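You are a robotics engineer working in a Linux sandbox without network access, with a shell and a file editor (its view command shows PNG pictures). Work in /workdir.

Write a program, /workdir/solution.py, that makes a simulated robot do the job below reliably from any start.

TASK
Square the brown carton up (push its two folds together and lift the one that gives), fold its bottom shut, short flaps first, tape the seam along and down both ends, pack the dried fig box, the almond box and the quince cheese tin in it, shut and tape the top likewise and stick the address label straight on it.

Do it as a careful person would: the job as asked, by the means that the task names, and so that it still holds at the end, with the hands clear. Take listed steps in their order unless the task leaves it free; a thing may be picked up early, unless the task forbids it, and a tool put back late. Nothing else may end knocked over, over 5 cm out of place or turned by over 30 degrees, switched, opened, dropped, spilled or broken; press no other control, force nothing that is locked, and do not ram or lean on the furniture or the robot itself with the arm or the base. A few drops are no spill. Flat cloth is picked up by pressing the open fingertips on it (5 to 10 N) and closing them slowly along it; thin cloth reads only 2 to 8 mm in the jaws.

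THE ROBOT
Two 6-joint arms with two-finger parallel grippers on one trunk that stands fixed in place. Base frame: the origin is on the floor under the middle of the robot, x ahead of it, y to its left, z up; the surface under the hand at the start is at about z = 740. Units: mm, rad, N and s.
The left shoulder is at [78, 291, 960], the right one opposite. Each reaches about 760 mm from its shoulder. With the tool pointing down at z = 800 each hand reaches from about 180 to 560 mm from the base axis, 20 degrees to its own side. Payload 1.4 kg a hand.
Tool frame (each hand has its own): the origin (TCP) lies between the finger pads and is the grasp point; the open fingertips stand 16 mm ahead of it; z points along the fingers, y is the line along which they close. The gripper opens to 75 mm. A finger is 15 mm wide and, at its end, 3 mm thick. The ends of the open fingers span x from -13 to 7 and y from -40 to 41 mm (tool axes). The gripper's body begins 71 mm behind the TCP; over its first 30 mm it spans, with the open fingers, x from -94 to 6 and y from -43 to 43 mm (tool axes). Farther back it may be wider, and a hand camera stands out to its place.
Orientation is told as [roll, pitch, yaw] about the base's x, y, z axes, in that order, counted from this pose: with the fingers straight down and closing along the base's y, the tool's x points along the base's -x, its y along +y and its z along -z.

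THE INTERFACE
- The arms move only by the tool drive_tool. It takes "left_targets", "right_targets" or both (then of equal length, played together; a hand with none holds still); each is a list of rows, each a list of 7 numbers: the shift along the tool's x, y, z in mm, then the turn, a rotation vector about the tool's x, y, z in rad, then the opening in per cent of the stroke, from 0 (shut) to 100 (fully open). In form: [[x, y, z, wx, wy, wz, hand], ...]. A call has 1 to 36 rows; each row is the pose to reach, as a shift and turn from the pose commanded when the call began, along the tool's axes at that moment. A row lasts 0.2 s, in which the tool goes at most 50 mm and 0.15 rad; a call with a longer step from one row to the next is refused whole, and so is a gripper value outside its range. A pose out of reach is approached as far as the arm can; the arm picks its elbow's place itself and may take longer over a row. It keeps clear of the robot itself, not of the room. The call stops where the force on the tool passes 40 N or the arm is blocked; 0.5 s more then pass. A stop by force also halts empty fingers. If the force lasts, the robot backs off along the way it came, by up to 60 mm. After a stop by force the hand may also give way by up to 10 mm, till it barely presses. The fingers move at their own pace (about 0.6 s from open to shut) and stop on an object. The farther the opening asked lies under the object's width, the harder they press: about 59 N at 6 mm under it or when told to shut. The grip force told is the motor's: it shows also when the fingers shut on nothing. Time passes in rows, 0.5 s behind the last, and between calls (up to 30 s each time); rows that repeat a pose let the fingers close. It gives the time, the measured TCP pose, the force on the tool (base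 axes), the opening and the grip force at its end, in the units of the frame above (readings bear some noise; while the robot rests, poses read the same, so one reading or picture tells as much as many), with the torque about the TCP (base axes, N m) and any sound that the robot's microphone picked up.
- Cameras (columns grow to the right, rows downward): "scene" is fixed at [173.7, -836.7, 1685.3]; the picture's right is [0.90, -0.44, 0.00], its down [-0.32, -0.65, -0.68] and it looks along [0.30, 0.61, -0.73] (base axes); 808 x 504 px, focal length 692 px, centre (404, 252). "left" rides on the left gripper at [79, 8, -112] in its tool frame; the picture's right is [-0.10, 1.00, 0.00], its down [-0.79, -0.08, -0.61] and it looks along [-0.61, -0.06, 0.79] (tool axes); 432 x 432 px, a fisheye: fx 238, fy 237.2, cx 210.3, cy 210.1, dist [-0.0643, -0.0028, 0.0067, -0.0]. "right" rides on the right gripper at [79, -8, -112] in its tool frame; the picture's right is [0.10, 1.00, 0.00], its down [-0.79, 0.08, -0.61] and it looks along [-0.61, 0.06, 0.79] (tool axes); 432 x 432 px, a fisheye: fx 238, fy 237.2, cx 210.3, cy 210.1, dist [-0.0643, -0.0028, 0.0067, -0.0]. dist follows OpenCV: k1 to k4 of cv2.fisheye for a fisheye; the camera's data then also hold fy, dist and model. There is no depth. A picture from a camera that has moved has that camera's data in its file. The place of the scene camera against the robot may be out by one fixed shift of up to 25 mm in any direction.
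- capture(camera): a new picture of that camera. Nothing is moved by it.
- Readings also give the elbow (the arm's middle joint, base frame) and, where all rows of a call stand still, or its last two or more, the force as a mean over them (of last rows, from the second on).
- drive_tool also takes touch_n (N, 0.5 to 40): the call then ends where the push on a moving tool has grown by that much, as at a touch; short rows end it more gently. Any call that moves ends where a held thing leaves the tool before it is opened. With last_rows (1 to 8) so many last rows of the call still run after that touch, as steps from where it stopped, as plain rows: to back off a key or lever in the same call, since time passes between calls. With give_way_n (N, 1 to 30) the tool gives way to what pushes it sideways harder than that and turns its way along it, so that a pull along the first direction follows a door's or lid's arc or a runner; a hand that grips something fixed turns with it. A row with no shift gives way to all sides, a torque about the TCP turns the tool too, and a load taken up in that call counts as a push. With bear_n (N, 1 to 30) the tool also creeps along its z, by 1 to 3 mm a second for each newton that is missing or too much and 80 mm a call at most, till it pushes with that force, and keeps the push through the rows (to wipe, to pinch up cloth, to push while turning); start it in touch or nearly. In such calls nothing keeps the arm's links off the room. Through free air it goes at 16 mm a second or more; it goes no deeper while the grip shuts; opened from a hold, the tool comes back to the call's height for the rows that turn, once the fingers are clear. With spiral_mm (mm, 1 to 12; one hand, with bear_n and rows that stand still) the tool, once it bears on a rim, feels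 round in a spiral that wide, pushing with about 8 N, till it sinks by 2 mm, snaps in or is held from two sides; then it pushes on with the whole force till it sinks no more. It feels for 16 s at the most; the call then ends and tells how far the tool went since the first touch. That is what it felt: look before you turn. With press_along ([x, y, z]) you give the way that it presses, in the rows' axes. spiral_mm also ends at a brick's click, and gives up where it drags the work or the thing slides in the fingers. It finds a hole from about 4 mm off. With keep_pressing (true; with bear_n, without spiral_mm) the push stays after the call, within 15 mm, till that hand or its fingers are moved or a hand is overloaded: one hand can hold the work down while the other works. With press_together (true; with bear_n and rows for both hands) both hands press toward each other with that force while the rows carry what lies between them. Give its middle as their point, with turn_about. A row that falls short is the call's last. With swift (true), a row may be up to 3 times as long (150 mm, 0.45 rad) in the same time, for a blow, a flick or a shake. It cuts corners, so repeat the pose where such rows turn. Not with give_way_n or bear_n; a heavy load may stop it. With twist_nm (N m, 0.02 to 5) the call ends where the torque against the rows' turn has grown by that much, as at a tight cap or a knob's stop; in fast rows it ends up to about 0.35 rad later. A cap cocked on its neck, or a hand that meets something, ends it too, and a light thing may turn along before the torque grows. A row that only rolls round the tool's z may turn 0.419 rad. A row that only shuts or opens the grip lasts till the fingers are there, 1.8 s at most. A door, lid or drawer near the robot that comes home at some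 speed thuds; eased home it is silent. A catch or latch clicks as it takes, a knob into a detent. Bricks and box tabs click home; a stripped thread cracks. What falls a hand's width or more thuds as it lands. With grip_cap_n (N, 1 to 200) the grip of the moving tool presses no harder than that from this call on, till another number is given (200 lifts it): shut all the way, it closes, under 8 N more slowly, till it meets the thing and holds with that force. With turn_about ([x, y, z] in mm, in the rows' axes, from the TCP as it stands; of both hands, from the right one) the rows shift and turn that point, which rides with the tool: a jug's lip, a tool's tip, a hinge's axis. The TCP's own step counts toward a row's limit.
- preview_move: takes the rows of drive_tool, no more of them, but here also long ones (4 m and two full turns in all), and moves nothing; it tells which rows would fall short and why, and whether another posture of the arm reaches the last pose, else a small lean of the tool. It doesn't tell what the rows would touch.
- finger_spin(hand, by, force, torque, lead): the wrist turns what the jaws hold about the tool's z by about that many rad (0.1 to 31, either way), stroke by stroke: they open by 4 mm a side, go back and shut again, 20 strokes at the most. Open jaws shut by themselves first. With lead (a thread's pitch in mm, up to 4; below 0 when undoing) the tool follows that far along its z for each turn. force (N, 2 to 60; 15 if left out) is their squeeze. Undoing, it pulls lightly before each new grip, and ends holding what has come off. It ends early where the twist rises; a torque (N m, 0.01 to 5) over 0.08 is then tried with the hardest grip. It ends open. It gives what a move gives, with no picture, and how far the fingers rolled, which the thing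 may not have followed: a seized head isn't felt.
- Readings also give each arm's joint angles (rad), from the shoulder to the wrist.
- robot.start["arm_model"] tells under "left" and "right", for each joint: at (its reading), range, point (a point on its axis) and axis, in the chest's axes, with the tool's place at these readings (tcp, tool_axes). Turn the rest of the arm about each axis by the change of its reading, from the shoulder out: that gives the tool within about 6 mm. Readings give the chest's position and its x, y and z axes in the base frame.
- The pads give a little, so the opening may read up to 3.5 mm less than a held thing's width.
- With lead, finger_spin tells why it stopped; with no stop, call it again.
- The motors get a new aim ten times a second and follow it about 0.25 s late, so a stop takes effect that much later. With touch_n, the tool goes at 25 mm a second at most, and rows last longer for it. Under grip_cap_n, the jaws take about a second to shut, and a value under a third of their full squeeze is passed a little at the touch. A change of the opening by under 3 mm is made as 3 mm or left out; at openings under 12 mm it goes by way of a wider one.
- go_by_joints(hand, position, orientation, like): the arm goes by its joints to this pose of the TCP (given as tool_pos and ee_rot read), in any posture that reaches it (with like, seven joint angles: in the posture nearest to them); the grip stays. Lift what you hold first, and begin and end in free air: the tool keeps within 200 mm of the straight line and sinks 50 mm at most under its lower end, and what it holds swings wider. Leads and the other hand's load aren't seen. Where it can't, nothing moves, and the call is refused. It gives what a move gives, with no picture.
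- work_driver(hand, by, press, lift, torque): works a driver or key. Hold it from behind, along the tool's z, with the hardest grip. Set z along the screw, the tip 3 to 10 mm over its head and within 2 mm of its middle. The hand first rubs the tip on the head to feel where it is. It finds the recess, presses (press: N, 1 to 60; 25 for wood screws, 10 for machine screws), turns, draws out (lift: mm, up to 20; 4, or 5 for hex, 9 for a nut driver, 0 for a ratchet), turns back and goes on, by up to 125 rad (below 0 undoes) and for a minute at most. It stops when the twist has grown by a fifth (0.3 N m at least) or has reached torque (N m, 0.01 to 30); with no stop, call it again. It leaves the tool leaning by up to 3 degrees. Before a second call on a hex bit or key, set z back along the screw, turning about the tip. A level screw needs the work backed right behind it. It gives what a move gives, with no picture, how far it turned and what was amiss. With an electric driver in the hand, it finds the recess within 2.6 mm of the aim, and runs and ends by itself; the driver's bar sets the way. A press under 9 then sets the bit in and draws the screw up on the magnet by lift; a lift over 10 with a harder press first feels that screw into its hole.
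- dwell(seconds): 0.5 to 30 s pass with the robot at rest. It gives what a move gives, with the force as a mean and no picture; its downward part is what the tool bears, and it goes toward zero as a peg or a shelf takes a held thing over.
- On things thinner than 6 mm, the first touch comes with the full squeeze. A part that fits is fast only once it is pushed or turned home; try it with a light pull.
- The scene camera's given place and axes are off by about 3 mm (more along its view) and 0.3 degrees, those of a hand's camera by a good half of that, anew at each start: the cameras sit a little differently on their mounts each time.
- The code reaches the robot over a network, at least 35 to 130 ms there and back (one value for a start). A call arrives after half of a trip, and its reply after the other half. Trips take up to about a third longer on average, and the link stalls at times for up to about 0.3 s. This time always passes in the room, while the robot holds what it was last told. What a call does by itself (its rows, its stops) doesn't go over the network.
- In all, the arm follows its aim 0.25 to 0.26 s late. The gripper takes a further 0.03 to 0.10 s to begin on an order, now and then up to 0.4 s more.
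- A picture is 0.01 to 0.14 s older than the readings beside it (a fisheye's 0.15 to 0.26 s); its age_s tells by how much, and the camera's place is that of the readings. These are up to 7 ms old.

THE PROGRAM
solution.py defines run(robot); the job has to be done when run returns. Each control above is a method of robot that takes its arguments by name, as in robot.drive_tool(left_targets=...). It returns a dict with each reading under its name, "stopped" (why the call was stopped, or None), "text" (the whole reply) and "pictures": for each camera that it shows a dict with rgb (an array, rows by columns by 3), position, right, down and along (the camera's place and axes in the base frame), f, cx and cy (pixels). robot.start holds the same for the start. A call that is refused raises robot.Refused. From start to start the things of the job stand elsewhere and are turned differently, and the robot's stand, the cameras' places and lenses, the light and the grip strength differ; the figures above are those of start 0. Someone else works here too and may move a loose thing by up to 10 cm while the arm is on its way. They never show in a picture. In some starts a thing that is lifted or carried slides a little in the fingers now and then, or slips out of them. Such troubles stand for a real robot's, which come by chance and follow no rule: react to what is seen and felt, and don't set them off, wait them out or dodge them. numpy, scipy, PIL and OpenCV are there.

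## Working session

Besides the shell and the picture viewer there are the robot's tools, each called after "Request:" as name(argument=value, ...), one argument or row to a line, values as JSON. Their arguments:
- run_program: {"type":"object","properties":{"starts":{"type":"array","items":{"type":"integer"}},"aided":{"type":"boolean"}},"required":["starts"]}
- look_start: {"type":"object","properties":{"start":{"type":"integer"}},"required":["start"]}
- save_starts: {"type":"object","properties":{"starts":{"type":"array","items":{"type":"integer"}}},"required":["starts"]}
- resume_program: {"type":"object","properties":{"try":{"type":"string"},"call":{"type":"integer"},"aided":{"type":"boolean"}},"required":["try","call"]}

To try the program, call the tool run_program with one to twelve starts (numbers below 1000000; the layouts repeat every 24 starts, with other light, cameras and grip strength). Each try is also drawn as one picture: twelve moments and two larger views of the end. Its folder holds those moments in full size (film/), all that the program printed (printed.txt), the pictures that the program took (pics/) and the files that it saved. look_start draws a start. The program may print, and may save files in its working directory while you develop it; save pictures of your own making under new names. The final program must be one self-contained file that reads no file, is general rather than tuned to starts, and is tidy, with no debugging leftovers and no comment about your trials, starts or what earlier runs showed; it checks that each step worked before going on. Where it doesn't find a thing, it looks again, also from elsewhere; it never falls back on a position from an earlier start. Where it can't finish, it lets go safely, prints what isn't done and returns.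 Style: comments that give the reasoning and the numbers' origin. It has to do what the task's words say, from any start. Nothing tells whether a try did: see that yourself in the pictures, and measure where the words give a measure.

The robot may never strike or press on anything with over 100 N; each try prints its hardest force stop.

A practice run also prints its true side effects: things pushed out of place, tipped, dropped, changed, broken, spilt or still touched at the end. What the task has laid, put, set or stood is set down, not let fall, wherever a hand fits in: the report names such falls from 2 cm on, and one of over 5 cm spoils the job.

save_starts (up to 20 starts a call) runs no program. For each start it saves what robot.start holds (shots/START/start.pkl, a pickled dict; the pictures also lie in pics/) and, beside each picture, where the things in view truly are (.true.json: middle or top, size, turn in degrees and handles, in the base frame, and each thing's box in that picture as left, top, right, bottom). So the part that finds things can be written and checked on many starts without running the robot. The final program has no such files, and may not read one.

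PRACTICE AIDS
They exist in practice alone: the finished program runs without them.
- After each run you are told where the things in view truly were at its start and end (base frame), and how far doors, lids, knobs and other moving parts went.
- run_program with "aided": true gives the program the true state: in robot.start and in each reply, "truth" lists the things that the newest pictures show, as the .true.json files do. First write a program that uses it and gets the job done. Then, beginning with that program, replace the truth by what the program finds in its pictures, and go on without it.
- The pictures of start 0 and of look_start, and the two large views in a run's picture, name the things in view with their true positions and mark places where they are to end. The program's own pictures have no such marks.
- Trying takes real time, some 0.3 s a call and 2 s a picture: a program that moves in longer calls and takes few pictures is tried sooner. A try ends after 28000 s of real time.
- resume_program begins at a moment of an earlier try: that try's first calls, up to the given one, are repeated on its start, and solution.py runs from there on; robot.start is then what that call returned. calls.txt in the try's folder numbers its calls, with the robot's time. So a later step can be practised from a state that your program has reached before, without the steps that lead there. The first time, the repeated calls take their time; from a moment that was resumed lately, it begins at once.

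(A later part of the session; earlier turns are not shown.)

```bash
cd /workdir && ls && wc -l src/*.py dev/*.py
```

```text
dev
pics
runs
shots
solution.py
src
start0
v
  207 src/a_math.py
  289 src/b_rig.py
   69 src/c_model.py
  165 dev/base.py
    1 dev/cal6.py
   59 dev/calfit.py
    3 dev/common.py
   80 dev/dev.py
    3 dev/dry.py
   18 dev/e1.py
   24 dev/e2.py
   27 dev/e3.py
   20 dev/e4.py
   14 dev/e5.py
   19 dev/e6.py
   11 dev/e7.py
   10 dev/e8.py
    3 dev/env.py
   41 dev/errfit.py
   34 dev/fake.py
   29 dev/lay.py
   23 dev/ov.py
   90 dev/rig2.py
   27 dev/search_tape.py
   17 dev/sheet.py
   17 dev/t1.py
    7 dev/t2.py
  240 dev/x0.py
    7 dev/x1.py
    5 dev/x2.py
   20 dev/x3.py
   16 dev/x4.py
   14 dev/x5.py
   15 dev/x6.py
    9 dev/x7.py
   15 dev/x8.py
 1648 total
```

```bash
cd /workdir && cat src/a_math.py src/b_rig.py
```

```text
import re

import cv2
import numpy as np
from scipy import ndimage
from scipy.optimize import least_squares
from scipy.spatial.transform import Rotation

# ---------------------------------------------------------------- geometry (mm, rad, N; base frame)

X, Y, Z = np.eye(3)
DEG = np.pi / 180
TABLE = 740.0
DOWN = np.diag([-1.0, 1.0, -1.0])       # tool axes with the fingers straight down
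HANDS = ('left', 'right')
SIDE = {'left': 1, 'right': -1}
OTHER = {'left': 'right', 'right': 'left'}


class GiveUp(Exception):
    """A step that cannot be done; the text says which."""


def vec(*a):
    return np.array(a, float)


def norm(v):
    return float(np.linalg.norm(v))


def unit(v):
    return np.asarray(v, float) / np.linalg.norm(v)


def wrap(a, period=2 * np.pi):
    return (a + period / 2) % period - period / 2


def rot(v):
    return cv2.Rodrigues(np.asarray(v, float).reshape(3))[0]


def rotvec(R):
    return Rotation.from_matrix(R).as_rotvec()


def about(axis, angle):
    """Turn about base axis 0, 1 or 2; an array of angles gives an array of matrices."""
    angle = np.asarray(angle, float)
    R = np.zeros(angle.shape + (3, 3))
    i, j = (axis + 1) % 3, (axis + 2) % 3
    R[..., axis, axis] = 1
    R[..., i, i] = R[..., j, j] = np.cos(angle)
    R[..., j, i] = np.sin(angle)
    R[..., i, j] = -np.sin(angle)
    return R


def Rx(a):
    return about(0, a)


def Ry(a):
    return about(1, a)


def Rz(a):
    return about(2, a)


def heading(v):
    return float(np.arctan2(v[1], v[0]))


def level(a):
    return vec(np.cos(a), np.sin(a), 0)


def axes(z, x):
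    """Tool axes with the fingers along z and the camera's side as near to x as can be."""
    z = unit(z)
    x = unit(x - z * np.dot(x, z))
    return np.column_stack([x, np.cross(z, x), z])


# ---------------------------------------------------------------- the arms

# Link lengths and joint ranges, reduced from robot.start["arm_model"]; the right arm mirrors the left.
SHOULDER, UPPER, FORE, FORE_TILT, WRIST = 20.0, 264.0, 252.4, 0.2395, 74.0
WRIST_TO_TCP = vec(44.2, 0, 166)
RANGE = np.array([[-2.583, 3.019], [-1.535, 2.059], [0.035, 3.054], [-1.535, 1.535], [0.035, 3.106], [-2.059, 2.059]])


def mount(hand):
    return vec(60, 300 * SIDE[hand], 960)


def chain(hand, q):
    """TCP, tool axes, and a point on each joint's axis with that axis. Takes one posture or many."""
    s, q = SIDE[hand], np.moveaxis(np.asarray(q, float), -1, 0)
    A = Rz(-s * q[0])
    B = A @ Ry(q[1] + q[2] + q[3])
    C = B @ Rx(-s * (q[4] - np.pi / 2))
    R = C @ Rz(-s * q[5])
    shoulder = mount(hand) + A[..., 0] * SHOULDER
    elbow = shoulder + (A @ Ry(q[1]))[..., 2] * UPPER
    fore = elbow + (A @ Ry(q[1] + q[2] - FORE_TILT))[..., 2] * FORE
    wrist = fore + B[..., 2] * WRIST
    points = np.stack([0 * wrist + mount(hand), shoulder, elbow, fore, wrist, wrist], -2)
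    turns = np.stack([-s * A[..., 2], A[..., 1], A[..., 1], A[..., 1], -s * B[..., 0], -s * C[..., 2]], -2)
    return wrist + R @ WRIST_TO_TCP, R, points, turns


def fk(hand, q):
    return chain(hand, q)[:2]


def ik(hand, p, R):
    """Elbow-up posture for one pose or many, and how far (rad) it keeps from the joints' ends and a straight arm."""
    s = SIDE[hand]
    w = p - R @ WRIST_TO_TCP - mount(hand)
    swing = np.arctan2(w[..., 1], w[..., 0])
    z = np.einsum('...ji,...j->...i', Rz(swing), R[..., 2])
    aside = np.arcsin(np.clip(-z[..., 1], -1, 1))
    pitch = np.arctan2(z[..., 0], z[..., 2])
    pitch = np.where(pitch < -np.pi / 2, pitch + 2 * np.pi, pitch)
    out = np.hypot(w[..., 0], w[..., 1]) - SHOULDER - WRIST * np.sin(pitch)
    up = w[..., 2] - WRIST * np.cos(pitch)
    far = np.hypot(out, up)
    bend = np.arccos(np.clip((far ** 2 - UPPER ** 2 - FORE ** 2) / (2 * UPPER * FORE), -1, 1))
    q2 = np.arctan2(out, up) - np.arctan2(FORE * np.sin(bend), UPPER + FORE * np.cos(bend))
    q3 = bend + FORE_TILT
    M = np.swapaxes(Rz(swing) @ Ry(pitch) @ Rx(aside), -1, -2) @ R
    q = np.stack([-s * swing, q2, q3, pitch - q2 - q3, np.pi / 2 - s * aside,
                  -s * np.arctan2(M[..., 1, 0], M[..., 0, 0])], -1)
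    margin = np.minimum(q - RANGE[:, 0], RANGE[:, 1] - q).min(-1)
    margin = np.minimum(margin, 1.4 - np.abs(aside))        # the wrist is singular at a quarter turn aside
    return q, np.minimum(margin, bend - 0.25 - np.maximum(far - UPPER - FORE, 0) / 100)


def joint_torque(hand, q, force, point):
    """N m at each joint that make the tool push with this force at this point (tool frame)."""
    p, R, points, turns = chain(hand, q)
    return np.einsum('...ij,...j->...i', np.cross(turns, (p + R @ point)[..., None, :] - points), force) / 1000


# ---------------------------------------------------------------- what could collide

def finger_balls():
    """One finger as balls (x, y from its inner face, z, radius): a fin that widens toward the tool's -x."""
    balls = []
    for z, back, r in ((13.5, -10, 2.2), (8, -15, 2.8), (0, -22, 4), (-10, -31, 5.2), (-21, -43, 6.5),
                       (-33, -62, 8.5), (-44, -85, 9), (-58, -96, 12)):
        count = int(np.clip((6 - back) / (2.4 * r), 2, 4))
        balls += [(x, r, z, r) for x in np.linspace(back + r, 6 - r, count)]
    return np.array(balls)


FINGER = finger_balls()
PALM = np.array([(x, y, -72, 13) for x in (-82, -57, -32, -7) for y in (-30, 0, 30)]      # slide plate
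                + [(-44, 0, z, 32) for z in (-105, -130, -160)] + [(-82, 0, -92, 14)]     # motor
                + [(x, 0, -117, 8) for x in (0, 20, 40, 60)] + [(87, 0, -121, 20)])       # camera on its rod


def arm_balls(hand, q, gap, held=None):
    """Centres (..., n, 3) and radii of balls that cover the arm, fingers first; held adds balls in the tool frame."""
    p, R, points, turns = chain(hand, q)
    fingers = FINGER + vec(0, gap / 2, 0, 0)
    tool = np.vstack([fingers, fingers * vec(1, -1, 1, 1), PALM] + ([] if held is None else [held]))
    shoulder, elbow, fore, wrist = (points[..., i, :] for i in range(1, 5))
    knee = elbow + np.cross((fore - elbow) / FORE, turns[..., 1, :]) * 55      # the forearm is cranked at the elbow
    motor = -SIDE[hand] * turns[..., 4, :]
    links = ([(shoulder + (elbow - shoulder) * t, 45) for t in (0, 0.25, 0.5, 0.75, 1)]
             + [(knee + (fore - knee) * t, 40) for t in (0.1, 0.3, 0.5, 0.7, 0.85, 1)]
             + [((fore + wrist) / 2, 36), (wrist - motor * 55, 38)])
    centres = np.concatenate([p[..., None, :] + np.einsum('...ij,kj->...ki', R, tool[:, :3]),
                              np.stack([c for c, _ in links], -2)], -2)
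    return centres, np.r_[tool[:, 3], [r for _, r in links]]


class Box:
    """A block in the room: its middle, its axes as columns, and its full size."""

    def __init__(self, centre, R, size):
        self.centre, self.R, self.half = np.asarray(centre, float), R, np.asarray(size, float) / 2

    def distance(self, points):
        d = np.abs((points - self.centre) @ self.R) - self.half
        return np.linalg.norm(np.maximum(d, 0), axis=-1) + np.minimum(d.max(-1), 0)

    def corners(self):
        signs = np.array([(i, j, k) for i in (-1, 1) for j in (-1, 1) for k in (-1, 1)])
        return self.centre + signs * self.half @ self.R.T


def clear_of(balls, boxes):
    """Least gap between the balls of an arm (one posture or many) and the boxes."""
    centres, radii = balls
    return min([float((b.distance(centres) - radii).min()) for b in boxes], default=1e3)


def apart(a, b):
    """Least gap between two arms, posture by posture."""
    (ca, ra), (cb, rb) = a, b
    d2 = (ca ** 2).sum(-1)[..., :, None] + (cb ** 2).sum(-1)[..., None, :] - 2 * ca @ np.swapaxes(cb, -1, -2)
    return float((np.sqrt(np.maximum(d2, 0)) - ra[:, None] - rb).min())


# ---------------------------------------------------------------- moving the arms

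# Measured by reversing each joint in free air: how far it stays behind its command, and its play behind the reading.
DRAG = vec(0.28, 0.62, 0.52, 0.33, 0.48, 0.40) * DEG
PLAY = vec(0.18, 0.03, 0.03, 0.03, 0.06, 0.09) * DEG
STIFFNESS = vec(80, 80, 80, 10, 10, 10)      # N m/rad, from the give under known loads
TIP = vec(-1, 0, 16)                         # middle of the fingertips, tool frame
OPEN = 75.0
STAND = Box((-85, 0, 595), np.eye(3), (440, 1000, 600))     # the plate that carries the arms


def to(p=None, R=None, gap=None, push=None):
    """A waypoint: TCP, tool axes, opening (mm) and the force to press with; None keeps what was."""
    return [p, R, gap, push]


def tip_at(point, R, spot=TIP, gap=None, push=None):
    """The waypoint that puts a spot of the tool (or of what it holds) on a point."""
    return to(point - R @ spot, R, gap, push)


class Arm:
    """What is known of one arm. All poses but `sent` are true ones, with the reading errors taken out."""

    def __init__(self, hand):
        self.hand = hand
        self.offset, self.shift, self.eye = np.zeros(6), np.zeros(3), np.zeros(6)     # joints, base, camera mount
        self.sense = np.zeros(6)        # the way each joint last moved, -1 to 1
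        self.trim = np.zeros(6)         # what is left of the following error
        self.gap, self.push, self.spot = OPEN, np.zeros(3), TIP
        self.load = None                # weight (N) and its place in the tool frame
        self.held = None                # balls that cover a held thing
        self.width = None               # the opening on a held thing
        self.aim = self.sent = None

    def joints(self, p, R):
        return ik(self.hand, p - self.shift, R)[0]

    def pose(self, q):
        p, R = fk(self.hand, q)
        return p + self.shift, R

    def reach(self, p, R):
        """Margin (rad) to the joints' ends, which hold for the readings and so for the uncorrected posture."""
        return float(np.min(ik(self.hand, *fk(self.hand, self.joints(p, R) - self.offset))[1]
                            if np.min(ik(self.hand, p - self.shift, R)[1]) > -0.1 else -1))

    def balls(self, q, gap=None):
        gap = self.gap if gap is None else gap
        centres, radii = arm_balls(self.hand, q, max(gap, self.width or 0), self.held)
        return centres + self.shift, radii

    def lead(self, q, sense, push):
        """How far the command has to lie beyond a true posture: reading error, friction, load and wanted push."""
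        torque = joint_torque(self.hand, q, push, self.spot)
        if self.load is not None:
            torque = torque + joint_torque(self.hand, q, self.load[0] * Z, self.load[1])
        return (DRAG + PLAY) * sense + torque / STIFFNESS + self.trim - self.offset


class Rig:
    """Both arms, driven in true poses. `room` returns the boxes that free moves keep away from."""

    def __init__(self, robot, room):
        self.robot, self.room, self.reply = robot, room, robot.start
        self.arm = {h: Arm(h) for h in HANDS}
        self.rng = np.random.default_rng(0)
        for h in HANDS:
            self.arm[h].sent = self.arm[h].aim = self.read(h)

    def read(self, hand):
        roll, pitch, yaw = self.reply[hand + '_ee_rot']
        return vec(*self.reply[hand + '_tool_pos']), Rz(yaw) @ Ry(pitch) @ Rx(roll) @ DOWN

    def posture(self, hand):
        arm = self.arm[hand]
        return ik(hand, *self.read(hand))[0] + arm.offset - PLAY * arm.sense

    def at(self, hand):
        return self.arm[hand].pose(self.posture(hand))

    def point(self, hand, spot=TIP):
        p, R = self.at(hand)
        return p + R @ spot

    def opening(self, hand):
        return self.reply[hand + '_grip_width']

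    def wait(self, seconds):
        self.reply = self.robot.dwell(seconds=seconds)

    def grip(self, hand, gap, cap=200):
        self.reply = self.robot.drive_tool(**{hand + '_targets': [[0, 0, 0, 0, 0, 0, gap / OPEN * 100]]},
                                           grip_cap_n=cap)
        self.arm[hand].gap = gap

    def steps(self, ways, speed, turn):
        """Cuts the waypoints of one or both hands into rows that keep in step."""
        rows = {h: [] for h in ways}
        last = {h: [*self.arm[h].aim, self.arm[h].gap, self.arm[h].push] for h in ways}
        for i in range(max(map(len, ways.values()))):
            goal = {h: [old if new is None else new for new, old in zip(w[min(i, len(w) - 1)], last[h])]
                    for h, w in ways.items()}
            spin = {h: rotvec(last[h][1].T @ goal[h][1]) for h in ways}
            n = max(int(np.ceil(max(norm(goal[h][0] - last[h][0]) / speed, norm(spin[h]) / turn,
                                    norm(goal[h][3] - last[h][3]) / 2, 1) - 1e-6)) for h in ways)
            for h in ways:
                a, b = last[h], goal[h]
                rows[h] += [(a[0] + (b[0] - a[0]) * t, a[1] @ rot(spin[h] * t), b[2], a[3] + (b[3] - a[3]) * t)
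                            for t in np.arange(1, n + 1) / n]
            last = goal
        return rows

    def go(self, left=None, right=None, speed=25, turn=0.1, hold=0, **options):
        """Straight moves through the waypoints; speed (mm) and turn (rad) are per row. False if it was stopped."""
        ways = {h: w for h, w in zip(HANDS, (left, right)) if w is not None}
        rows = self.steps(ways, speed, turn)
        return self.play({h: r + r[-1:] * hold for h, r in rows.items()}, **options)

    def move(self, hand, *ways, **options):
        return self.go(**{hand: list(ways)}, **options)

    def shift(self, hand, by, **options):
        return self.move(hand, to(self.arm[hand].aim[0] + by), **options)

    def commands(self, rows):
        """Each row with the pose to send for it. Where the lead makes a step too long for a row, it is halved."""
        plan = {h: [] for h in rows}
        state = {h: (self.arm[h].joints(*self.arm[h].aim), self.arm[h].sense, ik(h, *self.arm[h].sent)[0])
                 for h in rows}
        for i in range(len(next(iter(rows.values())))):
            new, parts = {}, 1
            for h, (before, sense, sent) in state.items():
                q = self.arm[h].joints(*rows[h][i][:2])
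                sense = np.clip(sense + (q - before) / (0.15 * DEG), -1, 1)
                new[h] = q, sense, q + self.arm[h].lead(q, sense, rows[h][i][3])
                (p0, R0), (p1, R1) = fk(h, sent), fk(h, new[h][2])
                parts = max(parts, int(np.ceil(max(norm(p1 - p0) / 47, norm(rotvec(R0.T @ R1)) / 0.125))))
            for h in rows:
                plan[h] += [(*fk(h, q), new[h][1], rows[h][i]) for q in np.linspace(state[h][2], new[h][2], parts + 1)[1:]]
            state = new
        return plan

    def play(self, rows, **options):
        plan = self.commands(rows)
        while all(plan.values()):
            targets = {}
            for h in plan:
                p0, R0 = self.arm[h].sent
                targets[h] = np.array([[*R0.T @ (p - p0), *rotvec(R0.T @ R), row[2] / OPEN * 100]
                                       for p, R, _, row in plan[h][:36]])
            # A call ends before it has turned by 1.9 rad, where rotation vectors stop adding up well.
            turned = np.max([np.linalg.norm(t[:, 3:6], axis=1) for t in targets.values()], 0)
            count = int(np.argmax(np.r_[turned, 9] > 1.9))
            self.reply = self.robot.drive_tool(**{h + '_targets': t[:count].tolist() for h, t in targets.items()},
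                                               **options)
            stopped = self.reply['stopped']
            row = re.search(r'row (\d+)', stopped or '')
            last = (min(int(row.group(1)), count) if row else count) - 1
            for h in plan:
                arm = self.arm[h]
                start = plan[h][last - 1][0] if last else arm.sent[0]
                p, R, arm.sense, row = plan[h][last]
                arm.sent, arm.aim, (arm.gap, arm.push) = (p, R), row[:2], row[2:]
                if stopped:
                    self.after_stop(h, start, 'measured one' in stopped)
                plan[h] = plan[h][count:]
            if stopped:
                return False
        return True

    def after_stop(self, hand, start, reset):
        """A stop leaves the command on the row's line as far as the tool got, or puts it on the measured pose."""
        arm = self.arm[hand]
        if reset:
            arm.sent, arm.push = self.read(hand), np.zeros(3)
        else:
            line = arm.sent[0] - start
            arm.sent = start + line * ((self.read(hand)[0] - start) @ line) / max(line @ line, 1e-9), arm.sent[1]
        q = ik(hand, *arm.sent)[0]
        arm.aim = arm.pose(q - arm.lead(q + arm.offset, arm.sense, arm.push))

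    def feel(self, hand):
        """The force with which the hand's spot presses, from how far the soft joints stay behind their aim."""
        arm, q = self.arm[hand], self.posture(hand)
        levers = np.array([joint_torque(hand, q, axis, arm.spot) for axis in (X, Y, Z)]).T / STIFFNESS[:, None]
        return arm.push + np.linalg.lstsq(levers, arm.joints(*arm.aim) - q, rcond=None)[0]

    def settle(self, hand):
        """In free air: takes out what is left of the following error."""
        arm = self.arm[hand]
        arm.trim = np.clip(arm.trim + arm.joints(*arm.aim) - self.posture(hand), -0.1, 0.1)
        self.move(hand, to(), hold=1)

    # -- free moves

    def clearance(self, hand, q, boxes, gap=None, other=True):
        """For each posture, the least gap to the table, the stand, the boxes and the other arm."""
        centres, radii = self.arm[hand].balls(q, gap)
        gaps = [centres[..., 2] - radii - TABLE] + [b.distance(centres) - radii for b in boxes]
        least = np.minimum(np.min(gaps, 0).min(-1), (STAND.distance(centres) - radii)[..., :-13].min(-1))
        if other:
            mate = self.arm[OTHER[hand]]
            c, r = mate.balls(mate.joints(*mate.aim))
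            d2 = (centres ** 2).sum(-1)[..., None] + (c ** 2).sum(-1) - 2 * centres @ c.T
            least = np.minimum(least, (np.sqrt(np.maximum(d2, 0)) - r - radii[:, None]).min((-1, -2)))
        return least

    def judge(self, hand, ways, boxes, gap=None, other=False, table=False):
        """Least joint margin (rad) and least gap (mm) to the boxes over a list of waypoints."""
        p, R = np.array([w[0] for w in ways]), np.array([w[1] for w in ways])
        arm = self.arm[hand]
        reach = arm.reach(p, R)
        if reach < 0:
            return reach, -1e3
        q = arm.joints(p, R)
        if table or other:
            return reach, float(self.clearance(hand, q, boxes, gap, other).min())
        return reach, clear_of(arm.balls(q, gap), boxes)

    def route(self, hand, goal, gap):
        """A path in joint space that keeps 20 mm off everything, or less close to its two ends."""
        arm, boxes = self.arm[hand], self.room()
        start = arm.joints(*arm.aim)
        ends = [(q, float(self.clearance(hand, q, boxes, gap))) for q in (start, goal)]
        reach = min(0.03, arm.reach(*arm.aim) - 1e-3, arm.reach(*arm.pose(goal)) - 1e-3)

        def free(a, b):
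            q = np.linspace(a, b, int(np.abs(b - a).max() / 0.03) + 2)
            need = np.min([np.full(len(q), 20.0)] + [c - 1 + 15 * np.abs(q - e).max(1) for e, c in ends], 0)
            p, R = arm.pose(q)
            return (np.abs(arm.joints(p, R) - q).max() < 1e-3 and arm.reach(p, R) >= reach
                    and bool((self.clearance(hand, q, boxes, gap) >= need).all()))

        if free(start, goal):
            return [start, goal]
        # Two trees grow toward each other (RRT-connect); the path is then cut short.
        trees = [[(start, None)], [(goal, None)]]
        low, high = np.minimum(start, goal) - 0.7, np.maximum(start, goal) + 0.7
        for attempt in range(2500):
            mine, theirs = trees[attempt % 2], trees[1 - attempt % 2]
            wish = self.rng.uniform(np.maximum(low, RANGE[:, 0]), np.minimum(high, RANGE[:, 1]))
            near = min(mine, key=lambda node: norm(node[0] - wish))
            new = near[0] + (wish - near[0]) * min(1, self.rng.uniform(0.08, 0.6) / norm(wish - near[0]))
            if not free(near[0], new):
                continue
            mine.append((new, near))
            meet = min(theirs, key=lambda node: norm(node[0] - new))
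            if free(new, meet[0]):
                break
        else:
            raise GiveUp(f'the {hand} arm finds no free way')
        halves = []
        for node in ((mine[-1], meet) if attempt % 2 == 0 else (meet, mine[-1])):
            halves.append([])
            while node:
                halves[-1].append(node[0])
                node = node[1]
        path = halves[0][::-1] + halves[1]
        for _ in range(40):
            i, j = sorted(self.rng.integers(0, len(path) - 1, 2))
            a, b = (path[k] + (path[k + 1] - path[k]) * self.rng.random() for k in (i, j))
            if i < j and free(a, b):
                path = path[:i + 1] + [a, b] + path[j + 1:]
        return path

    def travel(self, hand, way, pace=1.0):
        """Takes one hand to a waypoint through free air."""
        arm = self.arm[hand]
        gap = arm.gap if way[2] is None else way[2]
        if arm.reach(way[0], way[1]) < 0.02:
            raise GiveUp(f'the {hand} arm cannot reach {np.round(way[0])}')
        path = self.route(hand, arm.joints(way[0], way[1]), max(gap, arm.gap))
        fine = np.vstack([np.linspace(a, b, 40) for a, b in zip(path, path[1:])])
        p, R = arm.pose(fine)
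        turn = np.linalg.norm(Rotation.from_matrix(np.swapaxes(R[:-1], 1, 2) @ R[1:]).as_rotvec(), axis=1)
        # Rows of 36 mm or 0.11 rad leave room for the lead under the call's limits; the ends are eased.
        cost = np.r_[0, np.cumsum(np.maximum(np.linalg.norm(np.diff(p, axis=0), axis=1) / 36, turn / 0.11))] / pace
        share = np.r_[0.5, np.ones(max(int(np.ceil(cost[-1] - 1.1)), 0)), 0.6]
        marks = np.cumsum(share) / share.sum() * cost[-1]
        p, R = arm.pose(np.column_stack([np.interp(marks, cost, column) for column in fine.T]))
        if not self.play({hand: [(a, b, gap, np.zeros(3)) for a, b in zip(p, R)]}):
            raise Stopped(f"the {hand} arm was stopped on its way: {self.reply['stopped']}")


class Stopped(GiveUp):
    """A free move that ended early, as when a held thing slips out."""
```

```bash
cd /workdir && cat src/c_model.py dev/dev.py dev/B dev/env.py dev/L
```

```text
# ---------------------------------------------------------------- the carton

# Measured in the pictures: inner length and width, board, and the flaps with their creases' heights from the middle.
LONG, SHORT, BOARD, FLAP = 210.0, 150.0, 3.6, 75.0
CREASE = {'front': 55.5, 'back': 55.5, 'left': 52.0, 'right': 52.0}
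WALLS = ('front', 'left', 'back', 'right')
END = {'bottom': -1, 'top': 1}
FLAT = 2 * DEG
LID = 55.5 + BOARD / 2        # from the middle to the outside of the shut long flaps
RIM = 55.5 + FLAP             # from the middle to the edge of the open long flaps


class Carton:
    """Frame: x from the bottom to the top, y along the front wall toward the left wall, z from front to back.

    The origin is where the middle will be once it is square, fixed to the front wall.
    """

    def __init__(self, p, R, skew=np.pi / 2, flaps=None):
        self.p, self.R, self.skew = p, R, skew
        self.flaps = dict(flaps or {(e, w): 0.0 for e in END for w in WALLS})

    def copy(self, **change):
        twin = Carton(self.p, self.R, self.skew, self.flaps)
        twin.__dict__.update(change)
        return twin

    def place(self, x, y, z):
        return self.p + self.R @ vec(x, y, z)

    def wall(self, name):
        """Middle, direction along it, outward normal and length of a wall, in the base frame."""
        rise = vec(0, -np.cos(self.skew), np.sin(self.skew))
        a, b = vec(0, LONG / 2, -SHORT / 2), vec(0, -LONG / 2, -SHORT / 2)
        start, end = {'front': (b, a), 'left': (a, a + rise * SHORT), 'back': (a + rise * SHORT, b + rise * SHORT),
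                      'right': (b + rise * SHORT, b)}[name]
        along = unit(end - start)
        out = np.cross(along, X)
        return self.p + self.R @ ((start + end + out * BOARD) / 2), self.R @ along, self.R @ out, norm(end - start)

    def hinge(self, end, name):
        """Middle of a flap's crease, the flap's direction when open, and the wall's outward normal."""
        middle, _, out, _ = self.wall(name)
        up = self.R[:, 0] * END[end]
        return middle + up * CREASE[name], up, out

    def on_flap(self, end, name, angle, radius, lift=0.0):
        """A point at this radius from the crease, `lift` off the flap's outer face, with the flap at this angle."""
        crease, up, out = self.hinge(end, name)
        c, s = np.cos(angle), np.sin(angle)
        return crease + (up * c - out * s) * radius + (out * c + up * s) * (lift + BOARD / 2)

    def panels(self):
        """The twelve boards as boxes: first axis away from the carton's middle, second along the wall."""
        boxes = {}
        for name in WALLS:
            middle, along, out, length = self.wall(name)
            boxes[name] = Box(middle, np.column_stack([self.R[:, 0], along, out]), (2 * CREASE[name], length, BOARD))
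            for end in END:
                crease, up, _ = self.hinge(end, name)
                c, s = np.cos(self.flaps[end, name]), np.sin(self.flaps[end, name])
                R = np.column_stack([up * c - out * s, along, out * c + up * s])
                boxes[end, name] = Box(crease + R[:, 0] * FLAP / 2, R, (FLAP, length - 6, BOARD))
        return boxes

    def boxes(self):
        return list(self.panels().values())


# ================= dev only
import pickle, contextlib, time as _time
CAL6={'left': {'off': [0.003, 0.01336, -0.00106, 0.05125, 0.0129, -0.01617], 'base': [13.87, 1.57, 0.2], 'eye': [-0.78425, 0.1867, -1.87198, -0.00441, -0.00619, 0.00025]}, 'right': {'off': [0.01306, 0.00241, -0.00057, -0.0752, 0.02708, 0.02859], 'base': [-16.36, -1.68, 5.19], 'eye': [-0.72112, 0.49226, 0.93442, -0.00329, -0.0062, 0.00042]}}
KNOWN={'arm_model','stopped','text','time','chest position','chest axes','pictures','truth','taken','stops so far'}
LOG=dict(log=[],pics=[],marks=[])
def things(t):
    if isinstance(t,dict): t=t.get('things',t)
    return {x['name']:x for x in t or []}
def brief(t):
    T=things(t); out=[]
    for n,t in T.items():
        m=n.replace('brown carton','c').replace(' flap','').replace('bottom','B').replace('top','T')
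        if 'now' in t:
            if m in('c back wall','c left wall') and 'brown carton right wall' in T: continue
            out.append(f"{m[2]}{m.split()[-1][0]}={t['now']:.0f}")
    out.sort(key=lambda s:(s[1],s[0]))
    c=true_carton(T)
    if c: out.append(f"c={np.round(c.p).astype(int)} x{np.round(c.R[:,0],2)} y{np.round(c.R[:,1],2)}")
    return ' '.join(out)
def true_carton(T,old=None):
    c=Carton(np.zeros(3),np.eye(3)) if old is None else Carton(np.zeros(3),np.eye(3),old.skew,old.flaps)
    for w in ('right','left','back'):
        t=T.get(f'brown carton {w} wall')
        if t: c.skew=(180-t['now'] if w=='back' else t['now'])*DEG
    A=[];B=[]
    for e in END:
        for w in WALLS:
            t=T.get(f'brown carton {w} {e} flap')
            if t:
                c.flaps[e,w]=t['now']*DEG; A+=[c.hinge(e,w)[0],c.panels()[e,w].centre]; B+=[t['pivot'],t['centre']]
    for w in WALLS[1:]:
        t=T.get(f'brown carton {w} wall')
        if t: A.append(c.wall(w)[0]); B.append(t['centre'])
    if len(A)<4: return None
    A=np.array(A);B=np.array(B,float); r,_=Rotation.align_vectors(B-B.mean(0),A-A.mean(0)); c.R=r.as_matrix(); c.p=B.mean(0)-c.R@A.mean(0)
    return c
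class Spy:
    """wraps the robot: logs every call"""
    def __init__(s,robot): s.robot=robot; s.start=robot.start; s.Refused=robot.Refused; s.n=0; s.truth=robot.start.get('truth')
    def __getattr__(s,name):
        def call(**kw):
            r=getattr(s.robot,name)(**kw); s.n+=1
            LOG['log'].append(dict(name=name,n=s.n,r={k:v for k,v in r.items() if k not in('pictures','truth')},kw={k:v for k,v in kw.items() if 'targets' not in k}))
            for k in r:
                if (k not in KNOWN and not k.startswith(('left','right','stopped'))) or 'short' in k: print(f'   >> #{s.n} t={r.get("time",0):.0f}',k,':',str(r[k])[:200])
            if r.get('stopped'): print(f'   STOP #{s.n}',r['stopped'][:70 if 'as was asked' in r['stopped'] else 260])
            if name=='capture': s.truth=r.get('truth')
            return r
        return call
def show(g,h,tag=''):
    p,R=g.at(h); a=g.arm[h]; c,Q=a.aim; s=a.spot
    print(f"{tag:8s} t={g.reply['time']:.0f} {h[0]} spot {np.round(p+R@s)} err {np.round(p+R@s-c-Q@s,1)} {np.round(rotvec(R@Q.T)/DEG,1)} F {np.round(g.reply.get(h+'_mean force',g.reply[h+'_wrist_force']),1)} w {g.opening(h)}")
def peek(g,cam,tag='',quiet=False):
    r=g.robot.capture(camera=cam); p=dict(r['pictures'][cam],cam=cam,tag=tag,truth=r.get('truth'),at={h:g.at(h) for h in HANDS},q={h:g.posture(h) for h in HANDS},n=g.robot.n)
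    if cam!='scene':
        p0,Q0=g.read(cam); q,R=g.at(cam); e=g.arm[cam].eye; q=q+R@e[:3]; Q=R@rot(e[3:])@Q0.T
        p.update(position=Q@(p['position']-p0)+q,right=Q@p['right'],down=Q@p['down'],along=Q@p['along'])
    LOG['pics'].append(p)
    if not quiet: print(f"   [{len(LOG['pics'])-1} {tag}]",brief(p['truth']))
    return things(p['truth'])
def mark(g,name,extra=None):
    st=pickle.dumps(dict(arm={h:g.arm[h].__dict__ for h in HANDS},extra=extra)); LOG['marks'].append((name,g.robot.n,st)); print(f'== mark {name} call {g.robot.n} t={g.reply["time"]:.0f}')
def run(robot):
    np.set_printoptions(suppress=True,precision=2,linewidth=200)
    spy=Spy(robot); spy.n=N0
    with open('log.txt','w') as f, contextlib.redirect_stdout(f):
        try: exp(spy,pickle.loads(ST) if ST else None)
        except Exception:
            import traceback; traceback.print_exc(file=f)
        finally: pickle.dump(LOG,open('log.pkl','wb'))
def dev_rig(robot,st,room):
    g=Rig(robot,room)
    if st:
        for h in HANDS: g.arm[h].__dict__.update(st['arm'][h])
    else:
        for h in HANDS:
            a=g.arm[h]; a.offset,a.shift,a.eye=(np.array(CAL6[h][k]) for k in('off','base','eye')); a.aim=g.at(h)
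    return g
#!/bin/bash
cd /workdir; cat dev/x0.py $1 > /tmp/x.py; dev/b.sh /tmp/x.py $2 $3 && python3 dev/fake.py 2>&1 | cut -c1-200 | tail -40
import glob
for f in sorted(glob.glob('/workdir/src/[a-c]*.py'))+['/workdir/dev/dev.py','/workdir/dev/x0.py']: exec(open(f).read())
np.set_printoptions(suppress=True,precision=2,linewidth=200)
#!/bin/bash
cat $(ls -d /workdir/runs/* | tail -1)/log.txt | cut -c1-${1:-220}
```

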